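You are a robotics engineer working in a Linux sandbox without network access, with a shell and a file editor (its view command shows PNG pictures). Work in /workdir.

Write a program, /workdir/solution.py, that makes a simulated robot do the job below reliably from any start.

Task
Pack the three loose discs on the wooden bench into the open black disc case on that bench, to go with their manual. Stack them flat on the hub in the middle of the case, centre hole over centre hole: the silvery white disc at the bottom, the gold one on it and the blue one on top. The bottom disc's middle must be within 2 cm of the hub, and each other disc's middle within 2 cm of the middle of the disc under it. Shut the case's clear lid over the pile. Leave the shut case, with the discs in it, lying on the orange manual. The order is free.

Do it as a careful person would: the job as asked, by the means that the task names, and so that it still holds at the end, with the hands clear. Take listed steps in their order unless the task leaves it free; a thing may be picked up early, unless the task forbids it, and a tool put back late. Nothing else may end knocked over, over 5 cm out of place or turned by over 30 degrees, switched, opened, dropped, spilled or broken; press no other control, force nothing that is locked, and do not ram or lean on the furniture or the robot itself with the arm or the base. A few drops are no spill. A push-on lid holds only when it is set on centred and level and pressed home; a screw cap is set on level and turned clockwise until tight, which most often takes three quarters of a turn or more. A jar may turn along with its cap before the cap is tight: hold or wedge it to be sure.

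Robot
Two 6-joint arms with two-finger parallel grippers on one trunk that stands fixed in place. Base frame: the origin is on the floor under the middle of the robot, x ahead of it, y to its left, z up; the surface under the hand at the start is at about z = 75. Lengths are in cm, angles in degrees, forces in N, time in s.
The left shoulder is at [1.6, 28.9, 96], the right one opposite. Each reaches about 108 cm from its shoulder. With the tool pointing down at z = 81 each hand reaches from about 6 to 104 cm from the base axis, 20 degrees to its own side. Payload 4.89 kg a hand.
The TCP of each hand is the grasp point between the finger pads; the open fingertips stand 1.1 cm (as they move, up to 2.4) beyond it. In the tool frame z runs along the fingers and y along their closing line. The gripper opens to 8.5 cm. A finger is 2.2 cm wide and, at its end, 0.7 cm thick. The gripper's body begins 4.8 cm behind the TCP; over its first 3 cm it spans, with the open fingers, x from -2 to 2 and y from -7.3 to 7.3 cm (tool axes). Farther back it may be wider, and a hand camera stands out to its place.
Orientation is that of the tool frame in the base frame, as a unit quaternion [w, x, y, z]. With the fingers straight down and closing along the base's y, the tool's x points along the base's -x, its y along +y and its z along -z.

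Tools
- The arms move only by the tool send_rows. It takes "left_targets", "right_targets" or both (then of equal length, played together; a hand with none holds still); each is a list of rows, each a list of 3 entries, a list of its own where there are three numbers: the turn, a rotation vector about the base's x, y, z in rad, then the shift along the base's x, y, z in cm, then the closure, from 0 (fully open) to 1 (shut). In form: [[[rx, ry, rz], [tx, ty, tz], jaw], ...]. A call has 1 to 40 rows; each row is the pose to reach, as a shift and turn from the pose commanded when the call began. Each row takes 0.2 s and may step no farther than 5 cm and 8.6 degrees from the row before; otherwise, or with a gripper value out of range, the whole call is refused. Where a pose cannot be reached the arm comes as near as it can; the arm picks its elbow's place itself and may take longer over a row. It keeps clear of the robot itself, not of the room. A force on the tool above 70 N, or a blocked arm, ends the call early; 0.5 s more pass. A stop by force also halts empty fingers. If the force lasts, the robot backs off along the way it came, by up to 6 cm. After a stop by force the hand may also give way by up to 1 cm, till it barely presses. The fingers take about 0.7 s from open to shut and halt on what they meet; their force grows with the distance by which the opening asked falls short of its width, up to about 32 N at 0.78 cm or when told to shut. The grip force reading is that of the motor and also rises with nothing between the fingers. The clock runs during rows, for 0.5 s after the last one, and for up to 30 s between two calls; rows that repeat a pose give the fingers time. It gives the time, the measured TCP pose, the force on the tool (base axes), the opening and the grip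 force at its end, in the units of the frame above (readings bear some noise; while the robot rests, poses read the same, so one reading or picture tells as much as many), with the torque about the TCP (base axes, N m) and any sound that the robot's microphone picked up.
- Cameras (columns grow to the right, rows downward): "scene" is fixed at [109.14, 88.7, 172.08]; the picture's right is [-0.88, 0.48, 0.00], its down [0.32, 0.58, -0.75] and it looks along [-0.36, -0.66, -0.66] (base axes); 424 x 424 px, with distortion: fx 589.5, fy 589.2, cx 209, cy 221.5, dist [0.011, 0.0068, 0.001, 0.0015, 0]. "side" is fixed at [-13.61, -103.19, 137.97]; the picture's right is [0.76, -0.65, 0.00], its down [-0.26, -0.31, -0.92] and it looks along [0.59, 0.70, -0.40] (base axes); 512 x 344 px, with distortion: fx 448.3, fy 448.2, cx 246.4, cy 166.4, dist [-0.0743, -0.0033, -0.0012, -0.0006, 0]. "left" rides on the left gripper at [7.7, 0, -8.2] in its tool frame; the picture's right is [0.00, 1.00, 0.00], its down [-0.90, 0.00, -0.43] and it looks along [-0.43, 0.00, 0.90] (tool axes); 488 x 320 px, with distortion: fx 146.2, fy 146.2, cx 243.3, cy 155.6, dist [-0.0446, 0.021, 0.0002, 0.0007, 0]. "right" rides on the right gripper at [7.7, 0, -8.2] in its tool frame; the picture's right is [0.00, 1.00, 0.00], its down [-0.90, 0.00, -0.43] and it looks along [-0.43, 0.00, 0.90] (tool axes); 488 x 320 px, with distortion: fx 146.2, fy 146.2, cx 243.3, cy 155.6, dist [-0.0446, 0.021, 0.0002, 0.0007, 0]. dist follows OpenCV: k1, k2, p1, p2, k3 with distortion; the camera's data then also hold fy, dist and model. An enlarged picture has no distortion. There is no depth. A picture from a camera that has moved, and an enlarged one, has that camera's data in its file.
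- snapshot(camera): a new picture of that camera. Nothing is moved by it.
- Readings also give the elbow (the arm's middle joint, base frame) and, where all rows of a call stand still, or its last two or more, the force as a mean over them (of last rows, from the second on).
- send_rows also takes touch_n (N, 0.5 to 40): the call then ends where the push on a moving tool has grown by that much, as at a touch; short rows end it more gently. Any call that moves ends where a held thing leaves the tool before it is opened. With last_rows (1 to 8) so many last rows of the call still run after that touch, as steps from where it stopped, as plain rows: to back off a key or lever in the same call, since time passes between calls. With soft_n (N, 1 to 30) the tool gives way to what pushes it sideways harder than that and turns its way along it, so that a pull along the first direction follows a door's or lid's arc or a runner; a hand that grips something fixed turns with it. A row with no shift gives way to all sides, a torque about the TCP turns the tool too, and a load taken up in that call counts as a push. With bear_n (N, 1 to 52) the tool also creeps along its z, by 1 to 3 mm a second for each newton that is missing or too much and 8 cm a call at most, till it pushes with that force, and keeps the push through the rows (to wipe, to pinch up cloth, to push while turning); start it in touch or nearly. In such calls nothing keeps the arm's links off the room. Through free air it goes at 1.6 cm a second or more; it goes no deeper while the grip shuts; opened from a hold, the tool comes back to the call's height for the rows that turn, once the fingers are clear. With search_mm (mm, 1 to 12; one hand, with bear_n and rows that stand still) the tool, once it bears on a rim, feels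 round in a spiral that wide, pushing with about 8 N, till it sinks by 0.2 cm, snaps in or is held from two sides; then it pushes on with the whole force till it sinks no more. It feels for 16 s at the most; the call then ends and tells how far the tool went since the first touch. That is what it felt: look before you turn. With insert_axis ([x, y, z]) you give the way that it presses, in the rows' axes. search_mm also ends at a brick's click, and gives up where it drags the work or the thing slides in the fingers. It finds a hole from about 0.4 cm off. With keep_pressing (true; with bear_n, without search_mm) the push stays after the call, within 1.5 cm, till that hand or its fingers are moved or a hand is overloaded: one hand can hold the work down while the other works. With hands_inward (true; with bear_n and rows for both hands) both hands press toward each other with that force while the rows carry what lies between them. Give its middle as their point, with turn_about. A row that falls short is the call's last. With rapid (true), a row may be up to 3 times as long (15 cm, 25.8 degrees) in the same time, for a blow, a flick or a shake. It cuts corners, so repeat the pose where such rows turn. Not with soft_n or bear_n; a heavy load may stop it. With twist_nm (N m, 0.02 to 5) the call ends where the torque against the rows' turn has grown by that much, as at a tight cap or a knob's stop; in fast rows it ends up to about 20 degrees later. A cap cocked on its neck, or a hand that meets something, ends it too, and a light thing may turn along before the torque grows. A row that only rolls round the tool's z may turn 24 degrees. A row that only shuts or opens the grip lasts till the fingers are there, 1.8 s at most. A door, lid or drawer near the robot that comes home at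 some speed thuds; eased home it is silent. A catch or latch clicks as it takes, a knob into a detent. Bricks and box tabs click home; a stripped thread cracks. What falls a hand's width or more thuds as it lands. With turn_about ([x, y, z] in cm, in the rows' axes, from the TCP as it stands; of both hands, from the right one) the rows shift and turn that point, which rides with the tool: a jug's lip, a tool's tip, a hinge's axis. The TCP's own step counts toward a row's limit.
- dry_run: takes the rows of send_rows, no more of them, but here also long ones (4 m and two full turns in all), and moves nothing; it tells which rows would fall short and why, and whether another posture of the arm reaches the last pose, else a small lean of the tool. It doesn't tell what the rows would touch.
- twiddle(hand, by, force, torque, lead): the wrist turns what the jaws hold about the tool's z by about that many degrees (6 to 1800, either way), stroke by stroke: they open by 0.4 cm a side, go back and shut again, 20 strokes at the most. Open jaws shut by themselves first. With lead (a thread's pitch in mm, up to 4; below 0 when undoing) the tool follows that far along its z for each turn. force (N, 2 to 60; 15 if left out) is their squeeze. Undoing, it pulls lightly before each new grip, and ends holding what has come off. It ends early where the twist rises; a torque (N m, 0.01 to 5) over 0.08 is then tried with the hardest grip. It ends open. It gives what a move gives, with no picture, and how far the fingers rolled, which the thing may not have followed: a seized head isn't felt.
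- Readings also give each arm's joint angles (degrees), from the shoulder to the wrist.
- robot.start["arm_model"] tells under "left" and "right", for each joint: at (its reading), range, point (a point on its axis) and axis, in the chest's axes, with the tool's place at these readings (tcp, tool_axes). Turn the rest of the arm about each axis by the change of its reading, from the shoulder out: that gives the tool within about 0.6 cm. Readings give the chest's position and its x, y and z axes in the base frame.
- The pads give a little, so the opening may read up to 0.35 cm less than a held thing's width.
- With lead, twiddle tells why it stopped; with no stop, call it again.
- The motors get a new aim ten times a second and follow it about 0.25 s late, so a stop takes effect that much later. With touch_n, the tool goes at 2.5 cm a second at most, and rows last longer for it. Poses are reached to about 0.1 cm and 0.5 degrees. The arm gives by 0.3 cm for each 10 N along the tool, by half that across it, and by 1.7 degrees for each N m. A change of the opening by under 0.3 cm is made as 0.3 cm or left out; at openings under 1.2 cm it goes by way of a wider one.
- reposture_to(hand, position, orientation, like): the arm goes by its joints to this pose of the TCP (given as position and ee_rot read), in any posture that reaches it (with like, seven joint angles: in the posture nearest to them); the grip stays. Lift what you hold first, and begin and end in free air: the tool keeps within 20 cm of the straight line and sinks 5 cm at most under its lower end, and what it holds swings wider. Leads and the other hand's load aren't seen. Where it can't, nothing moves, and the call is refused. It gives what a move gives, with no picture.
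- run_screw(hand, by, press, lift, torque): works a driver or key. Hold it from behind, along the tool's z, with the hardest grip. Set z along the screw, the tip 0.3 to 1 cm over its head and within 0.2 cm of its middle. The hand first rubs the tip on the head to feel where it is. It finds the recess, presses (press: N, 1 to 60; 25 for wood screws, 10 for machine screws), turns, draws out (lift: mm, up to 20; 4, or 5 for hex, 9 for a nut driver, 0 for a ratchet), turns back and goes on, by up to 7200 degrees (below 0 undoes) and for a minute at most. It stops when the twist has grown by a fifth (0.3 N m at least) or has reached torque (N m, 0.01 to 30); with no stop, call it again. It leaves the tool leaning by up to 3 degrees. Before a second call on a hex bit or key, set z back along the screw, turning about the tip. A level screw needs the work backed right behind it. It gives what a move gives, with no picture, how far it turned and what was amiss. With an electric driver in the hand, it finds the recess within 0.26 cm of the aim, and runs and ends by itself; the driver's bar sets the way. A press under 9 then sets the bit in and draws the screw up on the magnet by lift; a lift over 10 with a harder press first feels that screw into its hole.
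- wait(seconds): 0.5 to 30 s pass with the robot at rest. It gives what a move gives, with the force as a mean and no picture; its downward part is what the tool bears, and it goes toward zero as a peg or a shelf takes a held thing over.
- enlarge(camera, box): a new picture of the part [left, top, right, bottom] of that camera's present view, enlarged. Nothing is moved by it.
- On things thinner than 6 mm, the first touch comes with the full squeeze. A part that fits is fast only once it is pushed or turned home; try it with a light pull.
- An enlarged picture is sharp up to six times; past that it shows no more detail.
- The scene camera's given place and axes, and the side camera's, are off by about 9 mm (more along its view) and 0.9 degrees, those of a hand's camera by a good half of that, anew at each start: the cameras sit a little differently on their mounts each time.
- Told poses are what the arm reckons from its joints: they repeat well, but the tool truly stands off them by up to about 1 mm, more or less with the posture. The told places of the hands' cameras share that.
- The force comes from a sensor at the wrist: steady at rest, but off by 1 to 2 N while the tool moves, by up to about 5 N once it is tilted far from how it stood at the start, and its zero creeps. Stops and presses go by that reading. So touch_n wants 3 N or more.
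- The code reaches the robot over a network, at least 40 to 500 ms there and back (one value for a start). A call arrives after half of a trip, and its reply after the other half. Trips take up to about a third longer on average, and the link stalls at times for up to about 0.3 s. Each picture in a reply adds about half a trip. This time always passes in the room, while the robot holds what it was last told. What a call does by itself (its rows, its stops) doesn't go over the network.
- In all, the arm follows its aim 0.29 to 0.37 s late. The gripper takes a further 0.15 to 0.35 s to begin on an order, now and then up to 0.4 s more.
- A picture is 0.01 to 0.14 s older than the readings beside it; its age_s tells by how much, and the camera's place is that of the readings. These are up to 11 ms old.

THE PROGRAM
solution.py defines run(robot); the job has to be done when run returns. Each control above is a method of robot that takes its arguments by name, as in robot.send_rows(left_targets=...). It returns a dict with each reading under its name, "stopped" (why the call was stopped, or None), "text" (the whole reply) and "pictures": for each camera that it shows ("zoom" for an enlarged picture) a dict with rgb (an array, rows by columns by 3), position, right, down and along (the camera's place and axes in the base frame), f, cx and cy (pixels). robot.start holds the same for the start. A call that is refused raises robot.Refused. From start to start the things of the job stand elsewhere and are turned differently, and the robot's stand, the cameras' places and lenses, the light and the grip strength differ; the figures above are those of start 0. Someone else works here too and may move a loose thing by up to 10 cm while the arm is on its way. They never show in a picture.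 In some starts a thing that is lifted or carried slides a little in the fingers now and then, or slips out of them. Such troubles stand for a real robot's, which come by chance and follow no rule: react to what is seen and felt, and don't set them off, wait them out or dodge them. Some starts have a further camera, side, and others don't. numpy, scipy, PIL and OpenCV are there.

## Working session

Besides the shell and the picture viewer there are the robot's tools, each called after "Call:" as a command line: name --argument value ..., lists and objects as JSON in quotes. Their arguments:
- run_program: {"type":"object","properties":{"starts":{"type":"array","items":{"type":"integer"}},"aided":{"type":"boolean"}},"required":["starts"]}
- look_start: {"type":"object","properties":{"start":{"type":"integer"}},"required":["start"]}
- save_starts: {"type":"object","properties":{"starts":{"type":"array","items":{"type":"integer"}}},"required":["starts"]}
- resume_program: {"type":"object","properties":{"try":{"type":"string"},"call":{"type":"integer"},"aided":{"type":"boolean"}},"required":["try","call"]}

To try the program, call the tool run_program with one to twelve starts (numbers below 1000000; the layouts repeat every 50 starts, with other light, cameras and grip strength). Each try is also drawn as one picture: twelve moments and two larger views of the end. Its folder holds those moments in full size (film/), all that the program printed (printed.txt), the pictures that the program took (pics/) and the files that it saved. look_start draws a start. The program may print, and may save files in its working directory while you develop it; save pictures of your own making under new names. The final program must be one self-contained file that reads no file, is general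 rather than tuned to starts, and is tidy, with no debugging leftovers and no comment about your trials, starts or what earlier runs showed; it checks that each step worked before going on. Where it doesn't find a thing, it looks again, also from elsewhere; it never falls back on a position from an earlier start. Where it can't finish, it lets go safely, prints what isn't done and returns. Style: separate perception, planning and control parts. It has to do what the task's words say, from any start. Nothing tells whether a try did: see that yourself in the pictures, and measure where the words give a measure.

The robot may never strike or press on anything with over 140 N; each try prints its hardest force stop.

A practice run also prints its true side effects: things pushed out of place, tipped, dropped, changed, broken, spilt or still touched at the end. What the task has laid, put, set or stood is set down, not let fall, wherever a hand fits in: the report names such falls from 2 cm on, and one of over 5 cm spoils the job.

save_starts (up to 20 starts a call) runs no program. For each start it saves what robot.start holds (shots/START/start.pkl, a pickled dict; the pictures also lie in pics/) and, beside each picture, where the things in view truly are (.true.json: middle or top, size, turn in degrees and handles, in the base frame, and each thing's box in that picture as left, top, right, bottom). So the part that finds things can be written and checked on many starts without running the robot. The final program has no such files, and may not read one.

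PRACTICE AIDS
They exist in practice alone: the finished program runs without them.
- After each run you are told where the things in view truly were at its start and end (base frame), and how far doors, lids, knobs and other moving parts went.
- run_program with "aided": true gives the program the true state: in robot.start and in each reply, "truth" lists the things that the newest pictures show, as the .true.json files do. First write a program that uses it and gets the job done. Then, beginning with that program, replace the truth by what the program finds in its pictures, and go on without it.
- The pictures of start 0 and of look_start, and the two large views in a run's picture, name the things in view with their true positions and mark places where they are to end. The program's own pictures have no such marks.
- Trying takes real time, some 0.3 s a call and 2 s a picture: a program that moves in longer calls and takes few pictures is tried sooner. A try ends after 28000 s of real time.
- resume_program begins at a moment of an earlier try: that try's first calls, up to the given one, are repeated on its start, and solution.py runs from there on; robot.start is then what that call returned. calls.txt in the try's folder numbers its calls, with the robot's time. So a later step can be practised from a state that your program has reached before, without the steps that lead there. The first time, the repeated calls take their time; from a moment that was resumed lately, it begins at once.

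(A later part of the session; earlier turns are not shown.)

```bash
cd /workdir; cat src/e_task.py
```

```text
# ------------------------------------------------------------ the job

ROUNDS = 70                    # of looking and acting, for the whole job
SETBACKS = 6                   # in a row, before the job is given up
DISC_JAW, CASE_JAW = 0.75, 0.65         # openings of the level hand round each
DISC_LIFT, CASE_LIFT = 1.5, MANUAL_HEIGHT + 0.7
WAITING_Y = {"left": 10.0, "right": -16.5}      # of a level hand, beside the case
LID_PAUSES = (90.5, 86.0, 82.0)         # heights for a look on the way down beside the lid
LAY_SHORT = 3.9                # a disc is laid this far before the hub, clear of the fingers
LAY_PROUD = 3.3                # the case is laid this far out over the manual's front
SEATED = 0.15                  # a disc within this of its seat lies inside the tray's walls
SEAT_BEHIND = 0.08             # the seat is this far behind the hub, against the spine
CREEP = 1.12                   # the fingers go this much farther than the disc under them


class Job:
    """What is known of the bench, and the steps; each one looks before it acts."""

    def __init__(self, robot):
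        self.robot = robot
        readings = dict(robot.start)
        self.left, self.right = Hand(robot, "left", readings), Hand(robot, "right", readings)
        self.bench_z = BENCH_Z
        self.edge = self.case = self.manual = None
        self.case_view = None          # the latest close-up of the case
        self.doubted = None            # where a thing last seemed to have moved from
        self.loose = {}
        self.packed = []
        self.surveyed = self.lid_shut = self.shelved = False

    def do(self):
        """Repeats whichever step is due, till the job is done or seems hopeless."""
        setbacks = 0
        for _ in range(ROUNDS):
            try:
                self.next_step()
                setbacks = 0
            except (Setback, self.robot.Refused) as setback:
                print(f"Setback: {setback}")
                setbacks += 1
                self.clear_hands()
            if self.shelved or setbacks == SETBACKS:
                break
        self.clear_hands()

    def next_step(self):
        if not self.surveyed:
            return self.survey()
        if self.lid_shut:
            return self.shelve()
        self.review_case()
        self.check_pile()
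        if len(self.packed) < len(DISCS):
            return self.pack(DISCS[len(self.packed)])
        return self.shut_lid()

    def undone(self):
        parts = [f"the {name} disc isn't packed" for name in DISCS if name not in self.packed]
        parts += ["the lid isn't shut"] * (not self.lid_shut)
        return parts + ["the case isn't laid on the manual"] * (not self.shelved)

    # The arms' places.

    def other(self, hand):
        return self.right if hand is self.left else self.left

    def clear_hands(self):
        """Sets down what is held and takes both hands off the things."""
        for hand in (self.left, self.right):
            for action in (self.set_down, self.withdraw):
                try:
                    action(hand)
                except (Setback, self.robot.Refused) as setback:
                    print(f"While clearing the hands: {setback}")

    def set_down(self, hand):
        if hand.is_level and hand.holds():
            try:
                hand.put_back()
            except Setback:
                if hand.holds():
                    hand.descend_to_touch(max(hand.position[2] - self.bench_z - 0.15, 0.01), 3.0)

    def withdraw(self, hand):
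        if not hand.is_level:
            hand.rise()
        elif hand.holds() or hand.fingertips()[0] > self.edge - 4.0:
            hand.let_go(0.7)

    def waiting_place(self, hand):
        return np.array([self.edge - 1.8, WAITING_Y[hand.name], self.bench_z + 0.6])

    def park(self, hand):
        if hand.is_level:
            hand.stand_before(self.waiting_place(hand), hand.jaw)
        else:
            hand.fly(np.array([self.edge - 2, 45 * hand.side]), SURVEY_Z)

    def turn_down(self, hand):
        if hand.is_level:
            self.park(hand)
            if abs(self.other(hand).position[1]) < 40:
                self.park(self.other(hand))
            hand.shift(np.array([0, 0, 100 - hand.position[2]]), step=4.0)
            hand.reposture((55, 45 * hand.side, 100), pointing_down(), DOWN_POSTURE)

    def turn_level(self, hand):
        """Brings the hand in front of the bench's edge; the other one points down."""
        self.turn_down(self.other(hand))
        if not hand.is_level:
            self.park(self.other(hand))
            hand.fly(np.array([50.0, 25 * hand.side]), 108)
            hand.reposture((42, 15 * hand.side, 102), hand.level, LEVEL_POSTURE)
        if hand.position[2] > self.bench_z + 5:
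            hand.jaw = DISC_JAW
            place = self.waiting_place(hand) - (PINCH_RUN + TIP_BEYOND[SHUT]) * hand.level_axis
            hand.move((at_height(place[:2], hand.position[2]), hand.level), (place, hand.level))
        return hand

    def use(self, hand):
        """Makes the hand ready to work pointing down, with the other out of its way."""
        self.turn_down(hand)
        self.park(self.other(hand))
        return hand

    def presser(self, places):
        """The hand that is to look at a thing, or slide it, by these places."""
        def fitness(hand):
            return all(hand.reaches(place.centre, TRAVEL_Z) for place in places), not hand.is_level

        return self.use(max((self.left, self.right), key=fitness))

    # Looking.

    def survey(self):
        """Finds the edge and the things, and learns how the hand cameras sit."""
        hands = self.left, self.right
        edges = [find_edge(hand.snapshot(), self.bench_z) for hand in hands]
        edges = [edge for edge in edges if edge is not None] or [self.left.position[0]]
        self.edge = float(np.mean(edges))
        wide = {hand: hand.look(np.array([self.edge + 8, 24 * hand.side]), SURVEY_Z)
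                for hand in hands}
        self.measure_edge(wide.values())
        for hand in hands:
            self.calibrate(self.use(hand), wide[hand])
        wide = [View(wide[hand].lens, hand.mount) for hand in hands]
        self.measure_edge(wide)
        manual = find_manual(wide[1], self.edge, self.bench_z)
        self.manual = manual.shape if manual else self.locate_manual(self.right)
        case = self.spot_case(wide[1])
        self.locate_case(self.right, case.shape.centre if case else None)
        for name in DISCS:
            if name not in self.loose:
                self.locate_disc(self.use(self.left), name)
        self.surveyed = True

    def measure_edge(self, views):
        edges = [edge for edge in (find_edge(view, self.bench_z) for view in views) if edge]
        if not edges or np.ptp(edges) > 3:
            raise Setback("the bench's edge doesn't show")
        self.edge = float(np.mean(edges))

    def calibrate(self, hand, wide):
        """Views the nearest disc with the wrist turned to both sides."""
        hand.mount = np.zeros(6)
        views = [View(wide.lens, hand.mount)]
        self.spot_discs(views[0])
        if not self.loose:
            self.locate_disc(hand, DISCS[0])
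        disc = min(self.loose.values(), key=lambda disc: distance(disc.centre, hand.position[:2]))
        views += [hand.look(disc.centre, z, yaw) for yaw, z in ((-75, 98), (0, 95), (75, 98))]
        sightings = [(view, fit) for view in views for fit in self.spot_discs(view).values()]
        if len(sightings) < 3:
            raise Setback("too few discs show to check the camera")
        hand.mount = estimate_mount(sightings)
        for view in views:
            self.spot_discs(View(view.lens, hand.mount))

    def spot_discs(self, view):
        """The unpacked discs that show in the view; notes their places."""
        found = find_discs(view, self.edge, self.bench_z + DISC_THICKNESS)
        found = {name: fit for name, fit in found.items() if name not in self.packed}
        self.loose.update({name: fit.shape for name, fit in found.items()})
        return found

    def on_manual(self):
        return self.case is not None and self.manual.gap(self.case.centre) < -0.5

    def case_base(self):
        return self.bench_z + MANUAL_HEIGHT * self.on_manual()

    def pile_top(self):
        if self.lid_shut:
            return self.case_base() + SHUT_HEIGHT
        return self.case_base() + TRAY_HEIGHT + DISC_THICKNESS * len(self.packed)

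    def spot_case(self, view):
        """The case's outline, sought both where it was last and all over the view."""
        fits = [find_case(view, self.edge, self.case_base(), self.lid_shut)]
        if self.case is not None:
            fits.append(fit_case(view, self.case, self.case_base(), self.lid_shut))
        return max((fit for fit in fits if fit and fit.support > 0.4), key=Fit.merit, default=None)

    def search(self, hand, what, spot, guess):
        """A view from right above the thing, and its fit; sweeps the bench if need be."""
        looks = [(guess, TRAVEL_Z)] if guess is not None else []
        looks += [(np.array([self.edge + inset, y * hand.side]), SURVEY_Z)
                  for inset, y in ((8, 10), (10, -15), (8, 45), (12, 25))]
        for centre, z in looks:
            view = hand.look(centre, z)
            fit = spot(view)
            if fit and (z != TRAVEL_Z or distance(fit.shape.centre, centre) > 3.5):
                view = hand.look(fit.shape.centre)
                fit = spot(view)
            if fit:
                return view, fit
        raise Setback(f"{what} doesn't show")

    def locate_disc(self, hand, name):
        guess = self.loose[name].centre if name in self.loose else None
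        view, fit = self.search(hand, f"the {name} disc",
                                lambda view: self.spot_discs(view).get(name), guess)
        self.loose[name] = true_disc(view, fit)
        return self.loose[name]

    def locate_manual(self, hand):
        guess = self.manual.centre if self.manual else None
        _, fit = self.search(hand, "the manual",
                             lambda view: find_manual(view, self.edge, self.bench_z), guess)
        return fit.shape

    def locate_case(self, hand, guess):
        """Measures the case in a close-up, from other sides too if its hinge isn't clear."""
        view, fit = self.search(hand, "the case", self.spot_case, guess)
        self.spot_discs(view)
        for yaw in (0, 70, -70):
            if yaw:
                view = hand.look(fit.shape.centre, TRAVEL_Z, yaw)
            self.case_view = hand.close_up(view, fit.shape.centre, self.case_base(), 11.5)
            fit = fit_case_either_way(self.case_view, fit.shape, self.case_base(), self.lid_shut)
            evidence = hinge_evidence(self.case_view, fit.shape, self.case_base())
            print("DBG case", evidence, fit.support, fit.growth, fit.shape.centre, fit.shape.yaw)
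            if self.case is not None:
                evidence += np.cos(np.radians(fit.shape.yaw - self.case.yaw))
            if fit.support > 0.5 and abs(evidence) > 2.0:
                yaw = wrapped(fit.shape.yaw + 180 * (evidence < 0))
                self.case = fit.shape.moved(fit.shape.centre, yaw)
                return self.case
        raise Setback("it isn't clear how the case lies")

    def review_case(self):
        """Looks at the case from right above it; gives the hand that did."""
        for _ in range(2):
            hand, base = self.presser([self.case]), self.case_base()
            self.locate_case(hand, self.case.centre)
            if base == self.case_base() and hand.reaches(self.case.centre, TRAVEL_Z):
                break
        return hand

    def confirm(self, what, fit, shape):
        """Stops the step if the thing isn't there, unless a new look has just found it unmoved."""
        unmoved = self.doubted is not None and distance(self.doubted, shape.centre) < 0.3
        print("DBG confirm", what[4], fit.support, fit.in_view, fit.growth, distance(fit.shape.centre, shape.centre))
        if not (fit.confirms(shape) or unmoved):
            self.doubted = shape.centre
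            raise Setback(f"{what} seems to have moved")

    def check_pile(self):
        """The disc packed last counts as loose again if it doesn't show on the hub."""
        covered = any(self.case.gap(disc.centre) < DISC_RADIUS for disc in self.loose.values())
        if self.packed and not covered:
            fit = find_discs(self.case_view, self.edge, self.pile_top()).get(self.packed[-1])
            if fit is None or distance(fit.shape.centre, hub_of(self.case)) > 0.6:
                print("DBG unpacked", fit and fit.shape.centre)
                self.loose[self.packed.pop()] = disc_at(hub_of(self.case))

    # Sliding.

    def slide_towards(self, name, thing, goals):
        """Makes one slide: of the thing, or of a disc that is in its way."""
        fixed = [gear_behind(self.edge), self.manual] + [self.case] * (name != "case")
        discs = {other: disc for other, disc in self.loose.items()
                 if self.case.gap(disc.centre) > DISC_RADIUS - 1.5 or other == name}
        slide = next_slide(name, thing, goals, fixed, discs, self.edge)
        if slide is None:
            raise Setback(f"there is no free way for the {name}")
        mover, route = slide
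        if mover == "case":
            self.slide_case(route)
        elif mover == name or self.still_there(mover):
            self.slide_disc(mover, route)
            if mover != name:
                self.still_there(mover)

    def still_there(self, name):
        before = self.loose[name]
        return distance(self.locate_disc(self.presser([before]), name).centre, before.centre) < 0.7

    def press_disc(self, hand, name, xy, yaw, jaw, face):
        """Sets the fingers on the disc, and looks whether it is still under them."""
        hand.fly(xy, TRAVEL_Z, yaw, jaw=jaw)
        face = hand.touch(face, slack=0.3)
        disc = self.loose[name]
        self.confirm(f"the {name} disc", fit_disc(hand.snapshot(), disc, face), disc)
        return face

    def slide_disc(self, name, route):
        places = first_part(route, LONGEST_SLIDE)
        hand = self.presser(places)
        yaw = yaw_clear_of_lid(places[::3] + places[-1:], self.case)
        start, end = places[0].centre, places[-1].centre
        stretch = CREEP if distance(start, end) < 5 else 1.0
        grip = start + (start - end) * 0.08
        expected = self.bench_z + DISC_THICKNESS
        face = self.press_disc(hand, name, grip, yaw, NARROW, expected)
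        if abs(face - expected) > 0.3 and self.case.gap(start) > DISC_RADIUS:
            self.bench_z = face - DISC_THICKNESS
        self.loose[name] = places[-1]
        hand.drag([(grip + stretch * (place.centre - start), yaw) for place in places[1:]], 6.0)

    def confirm_case(self, hand):
        fit = fit_case(hand.snapshot(), self.case, self.case_base(), self.lid_shut)
        self.confirm("the case", fit, self.case)

    def slide_case(self, route, force=6.0):
        """Presses on both sides of the hub, the camera away from the lid."""
        places = along_route(route, 0.6, 4.0)
        hand = self.presser(places)
        yaw = float(np.clip(wrapped(self.case.yaw - 180), -145, 145))
        hand.fly(hub_of(self.case), TRAVEL_Z, yaw)
        for z in () if self.lid_shut else LID_PAUSES:
            hand.sink(z)
            self.confirm_case(hand)
        astride = not self.on_manual() and self.manual.gap(self.case.outline()[0]).min() < 0
        slack = MANUAL_HEIGHT * astride
        error = hand.touch(self.pile_top() + slack, slack) - self.pile_top()
        print("DBG case top error", error)
        if not astride:
            self.confirm_case(hand)
            if abs(error) > 0.7:
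                raise Setback("the fingers didn't come down in the case")
        self.case = places[-1]
        hand.drag([(hub_of(place), yaw + place.yaw - places[0].yaw) for place in places[1:]], force)

    def suits_arms(self, case):
        return (self.left.reaches(case.centre + (1, 0), TRAVEL_Z + 3)
                and min(STATION_YS) - 1.5 < case.centre[1] < max(STATION_YS) + 1.5)

    def at_station(self, overhang, slack, turn):
        """True if the case lies at the edge, between the arms, with its hinge at the far side."""
        front = self.case.point(CASE_HALF[0])
        return (abs(self.edge - front[0] - overhang) < slack
                and abs(wrapped(self.case.yaw - 180)) < turn and self.suits_arms(self.case))

    def slide_to_station(self, overhang):
        goals = case_goals(self.case, self.edge, overhang)
        self.slide_towards("case", self.case, [(goal, 2 * abs(goal.centre[1] - STATION_YS[0]))
                                               for goal in goals if self.suits_arms(goal)])

    # Packing a disc.

    def pack(self, name):
        if self.case.gap(self.loose[name].centre) < 0:
            self.seat(name)
        elif not self.at_station(STATION_OVERHANG + 0.2, 0.9, 6):
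            self.slide_to_station(STATION_OVERHANG)
        else:
            self.turn_level(self.right)
            if self.bring_to_edge(name):
                self.carry_disc(name)

    def can_pinch(self, disc, slack):
        return (abs(disc.centre[0] - self.edge - DISC_INSET) < slack
                and self.case.centre[1] + PICKUP_APART - 3 < disc.centre[1] < PICKUP_LIMIT + 4)

    def bring_to_edge(self, name):
        for _ in range(8):
            disc = self.locate_disc(self.presser([self.loose[name]]), name)
            if self.can_pinch(disc, 0.5):
                return True
            if self.case.gap(disc.centre) < 0:
                return False
            self.slide_towards(name, disc, pickup_goals(self.case, self.edge))
        raise Setback(f"the {name} disc doesn't come to the edge")

    def carry_disc(self, name):
        """Pinches the disc at the edge and lays it on the front of the case."""
        def grip_on(disc):
            x = min(disc.front() + PINCH_DEPTH, self.edge - 1.25)
            return np.array([x, disc.centre[1], self.bench_z + 0.15])

        hand = self.turn_level(self.right)
        hand.stand_before(grip_on(self.loose[name]), DISC_JAW)
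        before, disc = self.loose[name], self.locate_disc(self.left, name)
        if distance(before.centre, disc.centre) > 0.5:
            raise Setback(f"the {name} disc has moved")
        if not LEAST_HELD < hand.pinch(grip_on(disc)) < 0.4:
            raise Setback(f"the fingers haven't got the {name} disc")
        hand.carry((0, 0, DISC_LIFT), step=0.5)
        self.locate_case(self.left, self.case.centre)
        if not self.at_station(STATION_OVERHANG + 0.2, 1.2, 10):
            raise Setback("the case has moved")
        spot = self.case.point(HUB_AHEAD + LAY_SHORT)
        hand.carry(at_height(spot - disc.centre, 0))
        held = find_discs(self.left.snapshot(), self.edge, self.bench_z + DISC_LIFT).get(name)
        if held is None:
            raise Setback(f"the {name} disc doesn't show in the fingers")
        correction = spot - held.shape.centre
        print("DBG disc correction", correction)
        room = min(self.edge, self.case.point(CASE_HALF[0])[0]) - 1.1 - hand.fingertips()[0]
        correction[0] = np.clip(correction[0], -1.0, room)
        self.loose[name] = disc_at(spot)
        hand.carry(at_height(correction, 0), step=0.5)
        hand.carry((0, 0, self.bench_z + CASE_HEIGHT + 0.15 - hand.position[2]), step=0.5)
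        hand.let_go(0.8)

    def seat(self, name):
        """Counts the disc as packed if it lies on the hub; if not, slides it there."""
        fit = find_discs(self.case_view, self.edge, self.pile_top() + DISC_THICKNESS).get(name)
        if fit is None:
            self.locate_disc(self.presser([self.case]), name)
            return
        disc = self.loose[name] = true_disc(self.case_view, fit)
        miss = self.case.point(HUB_AHEAD - SEAT_BEHIND) - disc.centre
        print("DBG seat", self.case.axes() @ miss, fit.growth, fit.support)
        if np.abs(self.case.axes() @ miss).max() < SEATED:
            self.packed.append(name)
            del self.loose[name]
            return
        hand, yaw = self.presser([self.case]), wrapped(self.case.yaw - 180)
        rim = self.bench_z + CASE_HEIGHT + DISC_THICKNESS
        self.press_disc(hand, name, disc.centre, yaw, OPEN, rim)
        way = miss * (CREEP + 0.4 / np.linalg.norm(miss))
        self.loose[name] = disc_at(hub_of(self.case))
        hand.drag([(disc.centre + way, yaw)], 4.0, step=0.3)

    # Shutting the lid.

    def shut_lid(self):
        if not self.at_station(STATION_OVERHANG, 2.0, 15):
            self.slide_to_station(STATION_OVERHANG)
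            return
        hand, yaw = self.use(self.left), wrapped(self.case.yaw - 180)
        sweep = [(tip, pointing_down(yaw, lean), lean)
                 for tip, lean in lid_sweep(self.case, self.bench_z)]
        poses = [(tip - TIP_BEYOND[SHUT] * rotation[:, 2], rotation) for tip, rotation, _ in sweep]
        hand.fly(poses[0][0][:2], poses[0][0][2], yaw, sweep[0][2], jaw=SHUT)
        hand.heard_click = False
        hand.move(*poses[1:-2])
        hand.play(poses_between(poses[-3:], 0.6, 8.0), touch_n=15)
        hand.descend_to_touch(1.0, 8.0, step=0.2)
        proud = hand.position[2] - TIP_BEYOND[SHUT] - self.bench_z - SHUT_HEIGHT
        print("DBG lid", proud, hand.heard_click)
        self.lid_shut = hand.heard_click or abs(proud) < 0.1
        if not self.lid_shut:
            raise Setback("the lid hasn't caught")

    # Laying the case on the manual.

    def shelve(self):
        self.turn_level(self.left)
        hand = self.review_case()
        if self.on_manual():
            self.centre_on_manual(hand)
        elif not self.at_station(CASE_OVERHANG, 0.6, 5):
            self.slide_to_station(CASE_OVERHANG)
        else:
            self.manual = self.locate_manual(self.use(self.right))
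            if self.manual.front() > self.edge + 0.5 or self.manual.centre[1] < -MANUAL_LIMIT:
                self.fetch_manual()
            else:
                self.carry_case()

    def fetch_manual(self):
        """Draws the manual as near as the level hand needs it."""
        x, y = self.manual.centre
        goal = self.manual.moved((x - max(self.manual.front() - self.edge + 0.5, 0),
                                  max(y, 1 - MANUAL_LIMIT)))
        if not is_free([self.manual, goal], [self.case]):
            raise Setback("there is no free way for the manual")
        self.right.fly(self.manual.centre, TRAVEL_Z)
        top = self.right.touch(self.bench_z + MANUAL_HEIGHT)
        self.confirm("the manual", fit_manual(self.right.snapshot(), self.manual, top), self.manual)
        self.manual = goal
        self.right.drag([(goal.centre, 0.0)], 6.0)

    def carry_case(self):
        """Pinches the case by its near left corner and sets it on the manual."""
        def grip_on(case):
            corner = case.point(CASE_HALF[0] - PINCH_DEPTH, PINCH_DEPTH - CASE_HALF[1])
            return at_height(corner, self.bench_z + 0.6)

        hand = self.turn_level(self.left)
        hand.stand_before(grip_on(self.case), CASE_JAW)
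        before, case = self.case, self.locate_case(self.right, self.case.centre)
        if distance(before.centre, case.centre) > 0.7 or not self.at_station(CASE_OVERHANG, 0.9, 7):
            raise Setback("the case has moved")
        if not 0.7 < hand.pinch(grip_on(case)) < 1.6:
            raise Setback("the fingers haven't got the case")
        hand.carry((0, 0, CASE_LIFT), step=0.5)
        spot = np.array([self.manual.front() - LAY_PROUD + CASE_HALF[0], self.manual.centre[1]])
        self.right.fly(self.manual.centre + (3, 0), TRAVEL_Z + 3)
        hand.carry(at_height(spot - case.centre, 0))
        view = self.right.snapshot()
        manual = track_manual(view, self.edge, self.bench_z, self.manual)
        held = find_case(view, self.edge, self.bench_z + CASE_LIFT, shut=True)
        print("DBG over manual", manual.centre - self.manual.centre, held and (held.shape.centre - spot, held.support, held.growth))
        if distance(manual.centre, self.manual.centre) > 1.5:
            self.manual = manual
            raise Setback("the manual has moved")
        if held is not None and 0.6 < distance(held.shape.centre, spot) < 4:
            correction = np.minimum(spot - held.shape.centre, (0.3, np.inf))
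            hand.carry(at_height(correction, 0), step=0.5)
        if not hand.descend_to_touch(1.2, 3.0, step=0.2):
            raise Setback("nothing lies under the case")
        self.case = case.moved(spot)
        hand.let_go(0.7)

    def centre_on_manual(self, hand):
        """Counts the job as done if the case covers the manual; if not, slides it there."""
        manual = track_manual(hand.snapshot(), self.edge, self.bench_z, self.manual)
        print("DBG track", manual.centre - self.manual.centre, self.case.centre - self.manual.centre)
        if distance(manual.centre, self.manual.centre) > 1.0:
            self.manual = manual
        elif distance(self.case.centre, self.manual.centre) < 0.8:
            self.shelved = True
        else:
            square = self.case.yaw + wrapped(self.manual.yaw - self.case.yaw, 90)
            self.slide_case([self.case, self.case.moved(self.manual.centre, square)], force=4.0)


def run(robot):
    job = Job(robot)
    job.do()
    if job.shelved:
        print("The discs are in the shut case, which lies on the manual.")
    else:
        print(f"Not done: {'; '.join(job.undone())}.")
```

```bash
cd /workdir; cat src/d_ctrl.py; cat src/z_dbg.py; cat y_fault.py
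```

```text
# ------------------------------------------------------------ control

OPEN, NARROW, SHUT = 0.0, 0.6, 1.0
TIP_BEYOND = {OPEN: 1.07, NARROW: 2.32, SHUT: 2.38}      # from the TCP to the fingertips
TRAVEL_Z = 95.0                # above the raised lid, which the cameras hardly show
SURVEY_Z = 105.0
LEVEL_YAW = 45.0               # a level hand points ahead and towards the other side
LEVEL_POSTURE = [0, 10, 0, 140, 60, -45, -90]
DOWN_POSTURE = [0, 10, 0, 95, 105, 90, 0]
PINCH_DEPTH = 2.0              # how far the fingertips go in over a thing's rim
PINCH_RUN = 3.6                # their straight way in and out
LEAST_HELD = 0.04              # shut fingers that read less are empty


class Setback(Exception):
    """A step didn't work as meant; it can be tried anew."""


def pointing_down(yaw=0.0, lean=0.0):
    """At yaw 0 the fingers close along y and the camera is on the robot's side."""
    turn = Rotation.from_euler("zx", [yaw, -lean], degrees=True)
    return turn.as_matrix() @ np.diag([-1.0, 1.0, -1.0])


def poses_between(stops, step, turn):
    """Poses (position, rotation) from the first stop on through the others."""
    poses = []
    for (start, facing), (end, final) in zip(stops, stops[1:]):
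        swing = Rotation.from_matrix(final @ facing.T).as_rotvec()
        count = int(np.ceil(max(distance(start, end) / step,
                                np.degrees(np.linalg.norm(swing)) / turn, 1e-6)))
        poses += [(start + (end - start) * k / count,
                   Rotation.from_rotvec(swing * k / count).as_matrix() @ facing)
                  for k in range(1, count + 1)]
    return poses


class Hand:
    """One arm with its gripper and camera."""

    def __init__(self, robot, name, readings):
        self.robot, self.name, self.readings = robot, name, readings
        self.base = np.array(robot.start["arm_model"][name]["point"][0][:2])
        self.side = np.sign(self.base[1])
        self.level_axis = at_height(heading(-LEVEL_YAW * self.side), 0)
        closing = np.array([0, 0, -self.side])      # keeps the camera off the bench
        self.level = np.column_stack([np.cross(closing, self.level_axis), closing, self.level_axis])
        self.mount = np.zeros(6)
        self.jaw = OPEN
        self.heard_click = False
        self.trail = []        # the way that a pinched thing has been carried

    @property
    def position(self):
        return np.array(self.readings[self.name + "_position"], float)

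    @property
    def rotation(self):
        w, x, y, z = self.readings[self.name + "_ee_rot"]
        return Rotation.from_quat([x, y, z, w]).as_matrix()

    @property
    def width(self):
        return self.readings[self.name + "_width"]

    @property
    def yaw(self):
        return float(np.degrees(np.arctan2(-self.rotation[0, 1], self.rotation[1, 1])))

    @property
    def is_level(self):
        return abs(self.rotation[2, 2]) < 0.5

    def reach(self, z):
        """How far from the arm's base the tool can point straight down."""
        return min(90.0, 87.0 - (z - 94.0) / 3)

    def reaches(self, xy, z):
        return distance(xy, self.base) <= self.reach(z)

    def nearest_in_reach(self, xy, z):
        return self.base + (xy - self.base) * min(1.0, self.reach(z) / distance(xy, self.base))

    def play(self, poses, **options):
        """Sends the poses as rows; gives why they were stopped, or None."""
        while poses:
            origin, facing, rows = self.position, self.rotation, []
            while poses and len(rows) < 40 and (not rows or np.linalg.norm(rows[-1][0]) < 2.8):
                (position, rotation), poses = poses[0], poses[1:]
                rows.append([Rotation.from_matrix(rotation @ facing.T).as_rotvec().tolist(),
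                             (position - origin).tolist(), self.jaw])
            reply = self.robot.send_rows(**{self.name + "_targets": rows}, **options)
            self.readings.update(reply)
            self.heard_click |= "click" in reply["text"].lower()
            if reply["stopped"]:
                return reply["stopped"]
        return None

    def move(self, *stops, step=4.0, turn=8.0):
        """Goes through free air by the stops (position, rotation)."""
        poses = poses_between([(self.position, self.rotation), *stops], step, turn)
        stopped = self.play(poses + 2 * poses[-1:])
        if stopped or distance(self.position, stops[-1][0]) > 1.0:
            raise Setback(f"the {self.name} hand didn't get there ({stopped or 'out of reach'})")

    def set_jaw(self, jaw):
        self.jaw = jaw
        self.play([(self.position, self.rotation)] * 3)

    def descend_to_touch(self, depth, force, step=0.3):
        """True if it met something within that depth."""
        start = self.position, self.rotation
        poses = poses_between([start, (start[0] - (0, 0, depth), start[1])], step, 8.0)
        return self.play(poses, touch_n=force) is not None

    def reposture(self, position, rotation, posture):
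        x, y, z, w = Rotation.from_matrix(rotation).as_quat()
        reply = self.robot.reposture_to(hand=self.name, position=list(map(float, position)),
                                        orientation=[w, x, y, z], like=posture)
        self.readings.update(reply)
        if reply["stopped"]:
            raise Setback(f"the {self.name} arm was stopped while changing its posture")

    def snapshot(self):
        return View(self.robot.snapshot(camera=self.name)["pictures"][self.name], self.mount)

    def close_up(self, view, centre, z, half):
        """An enlarged picture of a part of the view just taken."""
        reply = self.robot.enlarge(camera=self.name, box=view.box_round(centre, z, half))
        close = View(reply["pictures"]["zoom"], self.mount)
        close.wood = view.wood
        return close

    # With the tool pointing down.

    def fly(self, xy, z, yaw=0.0, lean=0.0, jaw=OPEN):
        """Goes up, across above everything, and straight down to the place."""
        self.jaw = jaw
        start, end = self.position, at_height(xy, z)
        up, over = (at_height(p[:2], max(p[2], TRAVEL_Z)) for p in (start, end))
        halfway = (up + over) / 2, pointing_down((self.yaw + yaw) / 2, lean / 2)
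        final = pointing_down(yaw, lean)
        stops = [(up, self.rotation), halfway, (over, final), (end, final)]
        here = distance(start, end) < 0.3 and np.allclose(self.rotation, final, atol=0.02)
        if not here:
            self.move(*stops)

    def look(self, centre, z=TRAVEL_Z, yaw=0.0):
        """A view from above the place, or from as near as the arm gets."""
        self.fly(self.nearest_in_reach(centre + 3.0 * heading(yaw), z), z, yaw)
        return self.snapshot()

    def rise(self):
        if self.position[2] < TRAVEL_Z - 0.5:
            self.move((at_height(self.position[:2], TRAVEL_Z), self.rotation))

    def sink(self, z):
        self.move((at_height(self.position[:2], z), self.rotation))

    def touch(self, surface, slack=0.0):
        """Sets the fingertips on a surface at that height, or up to `slack` lower.

        Gives its true height."""
        self.sink(surface + TIP_BEYOND[self.jaw] + 1.1)
        if not self.descend_to_touch(2.0 + slack, 4.0):
            raise Setback("nothing lies under the fingers")
        return self.position[2] - TIP_BEYOND[self.jaw]

    def drag(self, path, force, step=0.6):
        """Bears down and leads the fingers by the (xy, yaw) path, taking the thing along."""
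        start = self.position, self.rotation
        stops = [(at_height(xy, start[0][2]), pointing_down(yaw)) for xy, yaw in path]
        poses = poses_between([start, *stops], step + 0.05, 4.5)
        stopped = self.play([start] * 3 + poses + poses[-1:], bear_n=force)
        if stopped:
            raise Setback(f"the slide was stopped ({stopped})")

    # With the tool level, one finger above the other.

    def fingertips(self):
        return self.position + TIP_BEYOND[SHUT] * self.level_axis

    def shift(self, *offsets, step=2.0):
        """Moves by each offset in turn, counted from where it stands."""
        self.move(*[(self.position + offset, self.level) for offset in offsets], step=step)

    def stand_before(self, tips, jaw):
        """Goes along the bench's edge to where the fingers start for the pinch."""
        self.jaw = jaw
        way = tips - PINCH_RUN * self.level_axis - self.fingertips()
        corner = way * (1, 0, 1) if way[0] < 0 else way * (0, 1, 1)
        if np.linalg.norm(way) > 0.3:
            self.shift(corner, way, step=3.0)

    def pinch(self, tips):
        """Goes in and shuts the fingers; gives the thickness held."""
        self.shift(tips - self.fingertips(), step=0.9)
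        self.set_jaw(SHUT)
        self.trail = []
        return self.width

    def holds(self):
        return self.jaw == SHUT and self.width > LEAST_HELD

    def carry(self, offset, step=2.0):
        self.trail.append(self.position)
        self.shift(np.asarray(offset, float), step=step)
        if not self.holds():
            raise Setback(f"the {self.name} hand has lost its hold")

    def put_back(self):
        """Takes what it holds back by the way it came."""
        while self.trail:
            way = self.trail.pop() - self.position
            self.shift(way, step=2.0 if np.linalg.norm(way) > 4 else 0.5)

    def let_go(self, jaw):
        """Draws the fingers out; empty ones stay shut, as a fallen thing may lie under them."""
        if self.holds():
            self.set_jaw(jaw)
        self.shift(-PINCH_RUN * self.level_axis, step=0.9)




# ---- development wrapper
import builtins as _b, time as _t, traceback as _tb
_log=open('log.txt','w'); _notes=[]
np.set_printoptions(precision=2,suppress=True,linewidth=250)
def print(*a):
    s=' '.join(('%.2f'%x if isinstance(x,float) else str(x)) for x in a); _log.write('## '+s+'\n'); _log.flush()
    if not s.startswith('DBG'): _notes.append(s[:150])
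class _Proxy:
    def __init__(s,r): s.r=r; s.start=r.start; s.Refused=r.Refused; s.n=0; s.T={}; s.t0=_t.time()
    def __getattr__(s,k):
        f=getattr(s.r,k)
        def g(**kw):
            who='/'.join(x.name for x in _tb.extract_stack()[:-1] if x.name not in('play','move','<lambda>','<listcomp>','<dictcomp>','next_step','do','run','_run','<module>') and x.filename==_tb.extract_stack()[-1].filename)
            rep=f(**kw); s.n+=1
            line=f'{s.n} {k[:4]} {who}'
            if 'time' in rep and 'left_position' in rep:
                h=kw.get('hand') or ('left' if 'left_targets' in kw else 'right')
                line+=f" t{rep['time']:.0f} {h[0]} n{len(kw.get(h+'_targets',[]))} p{rep[h+'_position']} F{rep[h+'_wrist_force']} w{rep[h+'_width']}"
                if rep['stopped']: line+=' STOP '+rep['stopped'][:20]+'..'+rep['stopped'][-50:] if 'as was asked' not in rep['stopped'] else ' TOUCH'
                if 'heard' in rep['text']: line+=' '+rep['text'][rep['text'].index('heard'):][:40].split('\n')[0]
            for t in rep.get('truth',[]) or []:
                nm={'blank silver disc':'S','blank gold disc':'G','library disc':'B','silver disc case':'C','silver disc case lid':'L','manual':'M'}.get(t['name'])
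                if nm and 'centre' in t:
                    v=(t['centre'],t.get('yaw'),t.get('tilt')) if nm!='L' else round(t.get('now'))
                    if s.T.get(nm)!=v: s.T[nm]=v; line+=f' <{nm} {v}>'
            _log.write(line.replace(', ',',')+'\n'); _log.flush()
            return rep
        return g
_run=run
def run(robot):
    p=_Proxy(robot)
    try: _run(p)
    finally:
        _b.print(' | '.join(_notes)[-700:], 'real %.0f'%(_t.time()-p.t0))

# ---- fault injection
_F={}
_carry=Hand.carry
def carry(self,offset,step=2.0):
    offset=np.asarray(offset,float); key=self.name
    if abs(offset[1])>10 and _F.get(key):
        left=_F[key].pop(0)
        if left is not None:
            _carry(self,offset*(1-left/abs(offset[1])),step)
            self.set_jaw(0.72 if key=='right' else 0.65); self.shift(-PINCH_RUN*self.level_axis,step=1.8); self.set_jaw(SHUT)
            raise Setback('INJECTED drop')
    _carry(self,offset,step)
Hand.carry=carry
_shelve=Job.shelve
def shelve(self):
    if _F.get('push'):
        d,t=_F.pop('push'); self.turn_level(self.left); h=self.use(self.right); c=self.manual.centre
        h.fly(c,TRAVEL_Z); h.touch(76.6); h.drag([(c+d,t)],6.0); h.rise(); print('INJECTED push')
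    _shelve(self)
Job.shelve=shelve
_cc=Job.carry_case
def carry_case(self):
    if _F.get('belief') is not None: self.manual=self.manual.moved(self.manual.centre+_F.pop('belief')); print('INJECTED belief')
    _cc(self)
Job.carry_case=carry_case
_run2=run
def run(robot):
    k=int(robot.start['left_position'][0]*100+.5)
    _F.update(_PLAN[k]); _run2(robot)
```

```bash
cd /workdir; cat src/b_perc.py
```

```text
# ------------------------------------------------------------ perception
#
# Everything is measured on the plane that a thing lies in, from the hand
# cameras.  A tint is (log green, log red/green, log green/blue); those of the
# things are taken against the bench's wood, which cancels light and colour cast.

WOOD_TINT, WOOD_SPREAD = np.array([4.8, 0.27, 0.41]), np.array([0.5, 0.08, 0.1])
BARE_SPREAD = np.array([0.6, 0.08, 0.14])       # of the wood within one picture
DISC_TINTS = {"silver": (0.43, -0.21, -0.31),
              "gold": (0.35, -0.09, 0.22),
              "blue": (0.24, -0.43, -0.52)}
DISC_SPREAD = np.array([0.5, 0.08, 0.14])
CASE_TINT, CASE_SPREAD = np.array([-0.75, -0.19, -0.28]), np.array([0.45, 0.09, 0.11])
MANUAL_TINT, MANUAL_SPREAD = np.array([-0.15, 0.43, 0.36]), np.array([0.4, 0.11, 0.25])
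CELL = 0.25                    # grid of the plans in which things are sought
FINGERS_FROM = 0.11            # the fingers hide rays that slope down more


def tint(rgb):
    red, green, blue = np.moveaxis(np.log(rgb + 8.0), -1, 0)
    return np.stack([green, red - green, green - blue], axis=-1)


def likeness(tints, wanted, spread):
    return np.exp(-0.5 * (((tints - wanted) / spread) ** 2).sum(axis=-1))


class View:
    """A hand camera's picture, with the error of its mount taken out."""

    def __init__(self, picture, mount):
        self.lens = picture
        self.rgb = np.asarray(picture["rgb"], np.float32)
        told = np.column_stack([picture[axis] for axis in ("right", "down", "along")])
        self.position = np.asarray(picture["position"]) + told @ mount[:3]
        self.axes = told @ Rotation.from_rotvec(mount[3:]).as_matrix()
        self.wood = None

    def project(self, points):
        """Columns and rows of the points, and whether they are in clear view."""
        local = (points - self.position) @ self.axes
        depth = np.maximum(local[..., 2], 1e-3)
        x, y = local[..., 0] / depth, local[..., 1] / depth
        clear = (y < FINGERS_FROM) & (np.hypot(x, y) < 2.2)
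        k1, k2, p1, p2, k3 = self.lens.get("dist", np.zeros(5))
        r2 = x * x + y * y
        bulge = 1 + r2 * (k1 + r2 * (k2 + r2 * k3))
        x, y = (x * bulge + 2 * p1 * x * y + p2 * (r2 + 2 * x * x),
                y * bulge + p1 * (r2 + 2 * y * y) + 2 * p2 * x * y)
        column = self.lens["f"] * x + self.lens["cx"]
        row = self.lens.get("fy", self.lens["f"]) * y + self.lens["cy"]
        rows, columns = self.rgb.shape[:2]
        clear &= (column >= 1) & (column <= columns - 2) & (row >= 1) & (row <= rows - 2)
        return column, row, clear

    def sample(self, points):
        """The colours at the points, and whether they are in clear view."""
        column, row, clear = self.project(points)
        where = [np.where(clear, row, 0), np.where(clear, column, 0)]
        channels = [map_coordinates(self.rgb[..., k], where, order=1) for k in range(3)]
        return np.stack(channels, axis=-1), clear

    def plan(self, x_from, x_to, z, half_width=48.0):
        """The plane at height z as seen from above: places, tints, visibility."""
        ys = self.position[1] + np.arange(-half_width, half_width, CELL)
        places = np.stack(np.meshgrid(np.arange(x_from, x_to, CELL), ys, indexing="ij"), axis=-1)
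        rgb, clear = self.sample(at_height(places, z))
        return places, tint(rgb), clear

    def pixel_size(self, point):
        return distance(point, self.position) / self.lens["f"]

    def box_round(self, centre, z, half):
        """The part of the picture that holds a level circle about the centre."""
        rim = centre + half * heading(np.arange(0, 360, 15)).T
        column, row, _ = self.project(at_height(rim, z))
        rows, columns = self.rgb.shape[:2]
        return [int(np.clip(column.min(), 0, columns - 21)), int(np.clip(row.min(), 0, rows - 21)),
                int(np.clip(column.max(), 20, columns - 1)), int(np.clip(row.max(), 20, rows - 1))]


def wood_tint(tints):
    """The commonest tint near that of wood."""
    wood, spread = WOOD_TINT, WOOD_SPREAD
    for _ in range(5):
        weights = likeness(tints, wood, spread) + 1e-9
        wood, spread = weights @ tints / weights.sum(), WOOD_SPREAD * 0.7
    return wood


def trace_outline(view, points, normals, span, measure):
    """Along each normal, where within the span the measure rises most steeply.

    Gives those offsets, and the steepness (0 where the view is not clear)."""
    pitch = 0.04
    offsets = np.arange(-span - 0.5, span + 0.5, pitch)
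    rgb, clear = view.sample(points[:, None] + offsets[:, None] * at_height(normals, 0)[:, None])
    blur = max(0.06, 0.6 * view.pixel_size(points.mean(axis=0)))
    slope = gaussian_filter1d(measure(rgb), blur / pitch, axis=1, order=1, mode="nearest") / pitch
    best = np.argmax(np.where(np.abs(offsets) <= span, slope, -np.inf), axis=1)
    before, peak, after = (slope[np.arange(len(best)), best + k] for k in (-1, 0, 1))
    shift = np.clip(0.5 * (after - before) / np.maximum(2 * peak - before - after, 1e-9), -1, 1)
    return offsets[best] + pitch * shift, np.where(clear.all(axis=1), np.maximum(peak, 0), 0)


def unlike_inside(rgb):
    return np.sqrt(np.linalg.norm(rgb - np.median(rgb[:, :8], axis=1)[:, None], axis=-1) + 40)


def warmth(rgb):
    return np.maximum((rgb[..., 0] - rgb[..., 2]) / (rgb[..., 0] + rgb[..., 2] + 80), 0.03)


def unlike_orange(rgb):
    return (rgb[..., 1] - rgb[..., 0]) / (rgb[..., 0] + rgb[..., 1] + 16)


@dataclass
class Fit:
    shape: Shape
    support: float             # the share of the outline that was seen in place
    in_view: float             # the share of it that the camera could see
    growth: float              # by how much it stands outside its known size
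    points: np.ndarray

    def merit(self):
        return self.support - 0.5 * abs(self.growth)

    def confirms(self, shape):
        """True if what shows of the thing is where that outline has it."""
        return (self.support > max(0.62 * self.in_view, 0.2) and abs(self.growth) < 0.6
                and distance(self.shape.centre, shape.centre) < 0.7)


def fit_outline(view, shape, bottom, top, measure, span=0.8):
    """Draws a flat thing's outline onto its silhouette in the view."""
    growth = 0.0
    for span, tolerance in ((span, 0.3), (0.45, 0.15), (0.3, 0.1)):
        points, normals = shape.outline()
        points = points + growth * normals
        faces_camera = ((view.position[:2] - points) * normals).sum(axis=1) > 0
        points = at_height(points, np.where(faces_camera, bottom, top))
        offsets, steepness = trace_outline(view, points, normals, span, measure)
        sharp = steepness > 0.15 * np.percentile(steepness, 80)
        arms = points[:, :2] - shape.centre
        turning = arms[:, 0] * normals[:, 1] - arms[:, 1] * normals[:, 0]
        effects = np.column_stack([normals, turning, np.ones(len(points))])
        step = np.zeros(4)
        for scale in np.geomspace(span, tolerance, 8):
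            weights = sharp / (1 + ((offsets - effects @ step) / scale) ** 2) ** 2
            weighted = effects.T * weights
            step = np.linalg.solve(weighted @ effects + 0.05 * np.eye(4), weighted @ offsets)
        shape = shape.moved(shape.centre + step[:2], shape.yaw + np.degrees(step[2]))
        growth += step[3]
    slack = max(0.1, 0.7 * view.pixel_size(points.mean(axis=0)))
    inliers = sharp & (np.abs(offsets - effects @ step) < slack)
    seen = points + offsets[:, None] * at_height(normals, 0)
    in_view = view.project(points)[2].mean()
    return Fit(shape, float(inliers.mean()), float(in_view), growth, seen[inliers])


def find_edge(view, bench_z):
    """The x of the bench's front edge, or None."""
    places, tints, clear = view.plan(35.0, 90.0, bench_z)
    xs = places[:, 0, 0]
    if clear[xs > 50].mean() < 0.2:
        return None
    wood = wood_tint(tints[clear & (places[..., 0] > 50)])
    woody = likeness(tints, wood, (0.4, 0.05, 0.08)) * clear
    share = woody.sum(axis=1) / np.maximum(clear.sum(axis=1), 1)
    band = int(3.0 / CELL)
    rises = [share[k:k + band].mean() - share[k - band:k].mean()
             if clear[k - band:k + band].mean(axis=1).min() > 0.2 and xs[k] < 75 else 0.0
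             for k in range(band, len(xs) - band)]
    if max(rises) < 0.15:
        return None
    rough = xs[band + int(np.argmax(rises))]
    ys = view.position[1] + np.linspace(-25, 25, 101)
    points = at_height(np.column_stack([np.full_like(ys, rough), ys]), bench_z)
    outward = np.tile([-1.0, 0.0], (len(ys), 1))
    offsets, steepness = trace_outline(view, points, outward, 1.0, unlike_inside)
    return rough - float(np.median(offsets[steepness > 0])) if (steepness > 0).sum() > 20 else rough


def bench_plan(view, edge, z):
    """The plan of the free strip, its tints taken against the wood."""
    places, tints, clear = view.plan(edge - 12, edge + BENCH_DEPTH + 4, z)
    if view.wood is None:
        on_bench = clear & (places[..., 0] > edge + 1) & (places[..., 0] < edge + BENCH_DEPTH)
        view.wood = wood_tint(tints[on_bench]) if on_bench.any() else WOOD_TINT
    return places, tints - view.wood, clear


def kernel_places(half):
    steps = np.arange(-half, half + CELL / 2, CELL)
    return np.stack(np.meshgrid(steps, steps, indexing="ij"), axis=-1)


def correlate(image, kernel):
    return cv2.filter2D(image.astype(np.float32), -1, kernel.astype(np.float32),
                        borderType=cv2.BORDER_CONSTANT)


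def disc_colour(view, disc, z):
    """Which disc lies uppermost within this outline, and on what share of it."""
    directions = heading(np.arange(0, 360, 10)).T
    label = disc.centre + np.concatenate([radius * directions for radius in (3, 4.2, 5.3)])
    rgb, clear = view.sample(at_height(label, z))
    tints = tint(rgb) - view.wood
    likes = np.array([likeness(tints, DISC_TINTS[name], DISC_SPREAD) for name in DISCS])
    wooden = likeness(tints, 0.0, BARE_SPREAD)
    counted = clear & (likes.max(axis=0) > np.maximum(0.02, wooden))
    votes = np.bincount(likes.argmax(axis=0)[counted], minlength=len(DISCS))
    return DISCS[votes.argmax()], votes.max() / len(label)


def fit_disc(view, disc, z):
    return fit_outline(view, disc, z, z, unlike_inside)


def find_discs(view, edge, z):
    """The discs that show with their faces at about height z, by name."""
    places, tints, clear = bench_plan(view, edge, z)
    smooth = cv2.GaussianBlur((tints * (1, 2, 2)).astype(np.float32), (0, 0), 1.0)
    along_x, along_y = np.gradient(smooth, axis=(0, 1))
    xx, yy, xy = ((a * b).sum(axis=-1) for a, b in
                  ((along_x, along_x), (along_y, along_y), (along_x, along_y)))
    weight = cv2.erode(clear.astype(np.uint8), np.ones((5, 5))) / (xx + yy + 0.025 ** 2)
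    offsets = kernel_places(DISC_RADIUS + 1)
    ring = np.exp(-0.5 * ((np.linalg.norm(offsets, axis=-1) - DISC_RADIUS) / 0.2) ** 2)
    ring /= ring.sum()
    twice = 2 * np.arctan2(offsets[..., 1], offsets[..., 0])
    roundness = (correlate((xx - yy) * weight, ring * np.cos(twice))
                 + correlate(2 * xy * weight, ring * np.sin(twice)))
    peaks = (roundness == maximum_filter(roundness, 5)) & (roundness > 0.25)
    peaks &= (places[..., 0] > edge - 2) & (places[..., 0] < edge + BENCH_DEPTH - 2)
    peaks &= np.abs(places[..., 1] - view.position[1]) < 34
    found, merit = {}, {}
    for centre in places[peaks][np.argsort(-roundness[peaks])][:8]:
        fit = fit_disc(view, disc_at(centre), z)
        name, share = disc_colour(view, fit.shape, z)
        plausible = fit.support > 0.55 and share > 0.55 and abs(fit.growth) < 0.6
        if plausible and fit.support + share > merit.get(name, 0):
            found[name], merit[name] = fit, fit.support + share
    return found


def true_disc(view, fit):
    """The disc's place, with its height judged from how large it looks."""
    below = view.position[:2]
    return disc_at(below + (fit.shape.centre - below) * DISC_RADIUS / (DISC_RADIUS + fit.growth))


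def match_rectangle(places, inside, outside, half, yaws, hollow=0.0):
    """The rectangle that best holds `inside` and has `outside` round it."""
    offsets = kernel_places(np.hypot(*half) + 2)
    best, best_score = None, -np.inf
    for yaw in yaws:
        shape = Shape(np.zeros(2), yaw, half)
        gap = shape.gap(offsets)
        within = (gap < 0) & (np.linalg.norm(offsets, axis=-1) >= hollow)
        around = (gap > 0.3) & (gap < 1.8)
        contrast = within / within.sum() - around / around.sum()
        scores = correlate(inside - 0.3 * outside, contrast)
        index = np.unravel_index(scores.argmax(), scores.shape)
        if scores[index] > best_score:
            best, best_score = shape.moved(places[index]), scores[index]
    return best, best_score


def fit_case(view, case, base_z, shut=False):
    top = base_z + (SHUT_HEIGHT if shut else CASE_HEIGHT)
    return fit_outline(view, case, base_z, top, warmth, span=1.0)


def fit_case_either_way(view, case, base_z, shut):
    """The case is nearly square, so its outline is also tried crosswise."""
    return max((fit_case(view, case.moved(case.centre, case.yaw + turn), base_z, shut)
                for turn in (0, 90)), key=Fit.merit)


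def find_case(view, edge, base_z, shut=False):
    """The case's outline, or None; which short side has the hinge is left open."""
    places, tints, clear = bench_plan(view, edge, base_z + TRAY_HEIGHT)
    dark = likeness(tints, CASE_TINT, CASE_SPREAD) * clear
    dark *= places[..., 0] < edge + BENCH_DEPTH + 1
    warm = clear & (tints[..., 1] + tints[..., 2] > -0.15)
    rough, score = match_rectangle(places, dark, warm, CASE_HALF, range(0, 180, 6), hollow=5.5)
    if score < 0.25:
        return None
    fit = fit_case_either_way(view, rough, base_z, shut)
    return fit if fit.support > 0.4 and abs(fit.growth) < 0.9 else None


def hinge_evidence(view, case, base_z):
    """Above 0 if the spine lies at the back of this outline, below 0 if at its front.

    The spine's inner side shows as a line across the tray, and the hub stands
    off the middle, away from the spine."""
    def brightness(ahead, left, z):
        local = np.stack(np.broadcast_arrays(ahead, left), axis=-1)
        rgb, _ = view.sample(at_height(case.centre + local @ case.axes(), base_z + z))
        return np.log(rgb.mean(axis=-1) + 8)

    def spine(sign):
        ahead = sign * (SPINE_WIDTH - CASE_HALF[0] + np.arange(-0.35, 0.5, 0.04))
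        strip = brightness(ahead[:, None], np.linspace(-5.5, 5.5, 110)[None], CASE_HEIGHT)
        return np.abs(np.diff(strip.mean(axis=1))).max() + 1e-4

    def hub(sign):
        angles = heading(np.arange(0, 360, 10))
        inner, outer = (brightness(sign * HUB_AHEAD + radius * angles[0], radius * angles[1], 0.5)
                        for radius in (0.45, 0.8))
        return np.abs(inner - outer).mean() + 1e-4

    return float(np.log(spine(1) / spine(-1)) + np.log(hub(1) / hub(-1)))


def orange_and_wood(view, edge, z):
    """Where on the bench the manual's cover shows, and where bare wood."""
    places, tints, clear = bench_plan(view, edge, z)
    clear &= places[..., 0] > edge
    return (places, likeness(tints, MANUAL_TINT, MANUAL_SPREAD) * clear,
            likeness(tints, 0.0, BARE_SPREAD) * clear)


def fit_manual(view, manual, top):
    return fit_outline(view, manual, top, top, unlike_orange)


def find_manual(view, edge, bench_z):
    top = bench_z + MANUAL_HEIGHT
    places, orange, wooden = orange_and_wood(view, edge, top)
    rough, score = match_rectangle(places, orange, wooden, MANUAL_HALF, range(-45, 45, 5))
    if score < 0.35:
        return None
    fit = fit_manual(view, rough, top)
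    return fit if fit.support > 0.4 and abs(fit.growth) < 0.8 else None


def track_manual(view, edge, bench_z, manual):
    """The manual while the case hides it: as near its last place as what shows allows."""
    places, orange, wooden = orange_and_wood(view, edge, bench_z + MANUAL_HEIGHT)
    within = manual.moved((0, 0)).gap(kernel_places(10.0)) < 0
    scores = correlate(orange - wooden, within) * CELL ** 2
    scores -= 3.0 * np.linalg.norm(places - manual.centre, axis=-1)
    return manual.moved(places[np.unravel_index(scores.argmax(), scores.shape)])


def estimate_mount(sightings):
    """A camera's mount error (shift, turn), from discs seen in several views.

    Each sighting is (view, fit), made with the camera as told."""
    centres, groups = [], []
    for view, fit in sightings:
        near = [k for k, centre in enumerate(centres) if distance(centre, fit.shape.centre) < 2.5]
        if not near:
            centres.append(fit.shape.centre)
        groups.append(near[0] if near else len(centres) - 1)

    def misfit(unknowns):
        shift, turn = unknowns[:3], Rotation.from_rotvec(unknowns[3:6]).as_matrix()
        errors = [0.2 * shift / 0.4, 0.2 * unknowns[3:6] / np.radians(0.4)]
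        for (view, fit), group in zip(sightings, groups):
            origin = view.position + view.axes @ shift
            rays = (fit.points - view.position) @ view.axes @ turn.T @ view.axes.T
            hits = origin + rays * ((fit.points[:, 2] - origin[2]) / rays[:, 2])[:, None]
            centre = unknowns[6 + 2 * group:8 + 2 * group]
            errors.append(np.linalg.norm(hits[:, :2] - centre, axis=1) - DISC_RADIUS)
        return np.concatenate(errors)

    first_guess = np.concatenate([np.zeros(6), *centres])
    return least_squares(misfit, first_guess, loss="soft_l1", f_scale=0.1, x_scale="jac").x[:6]
```

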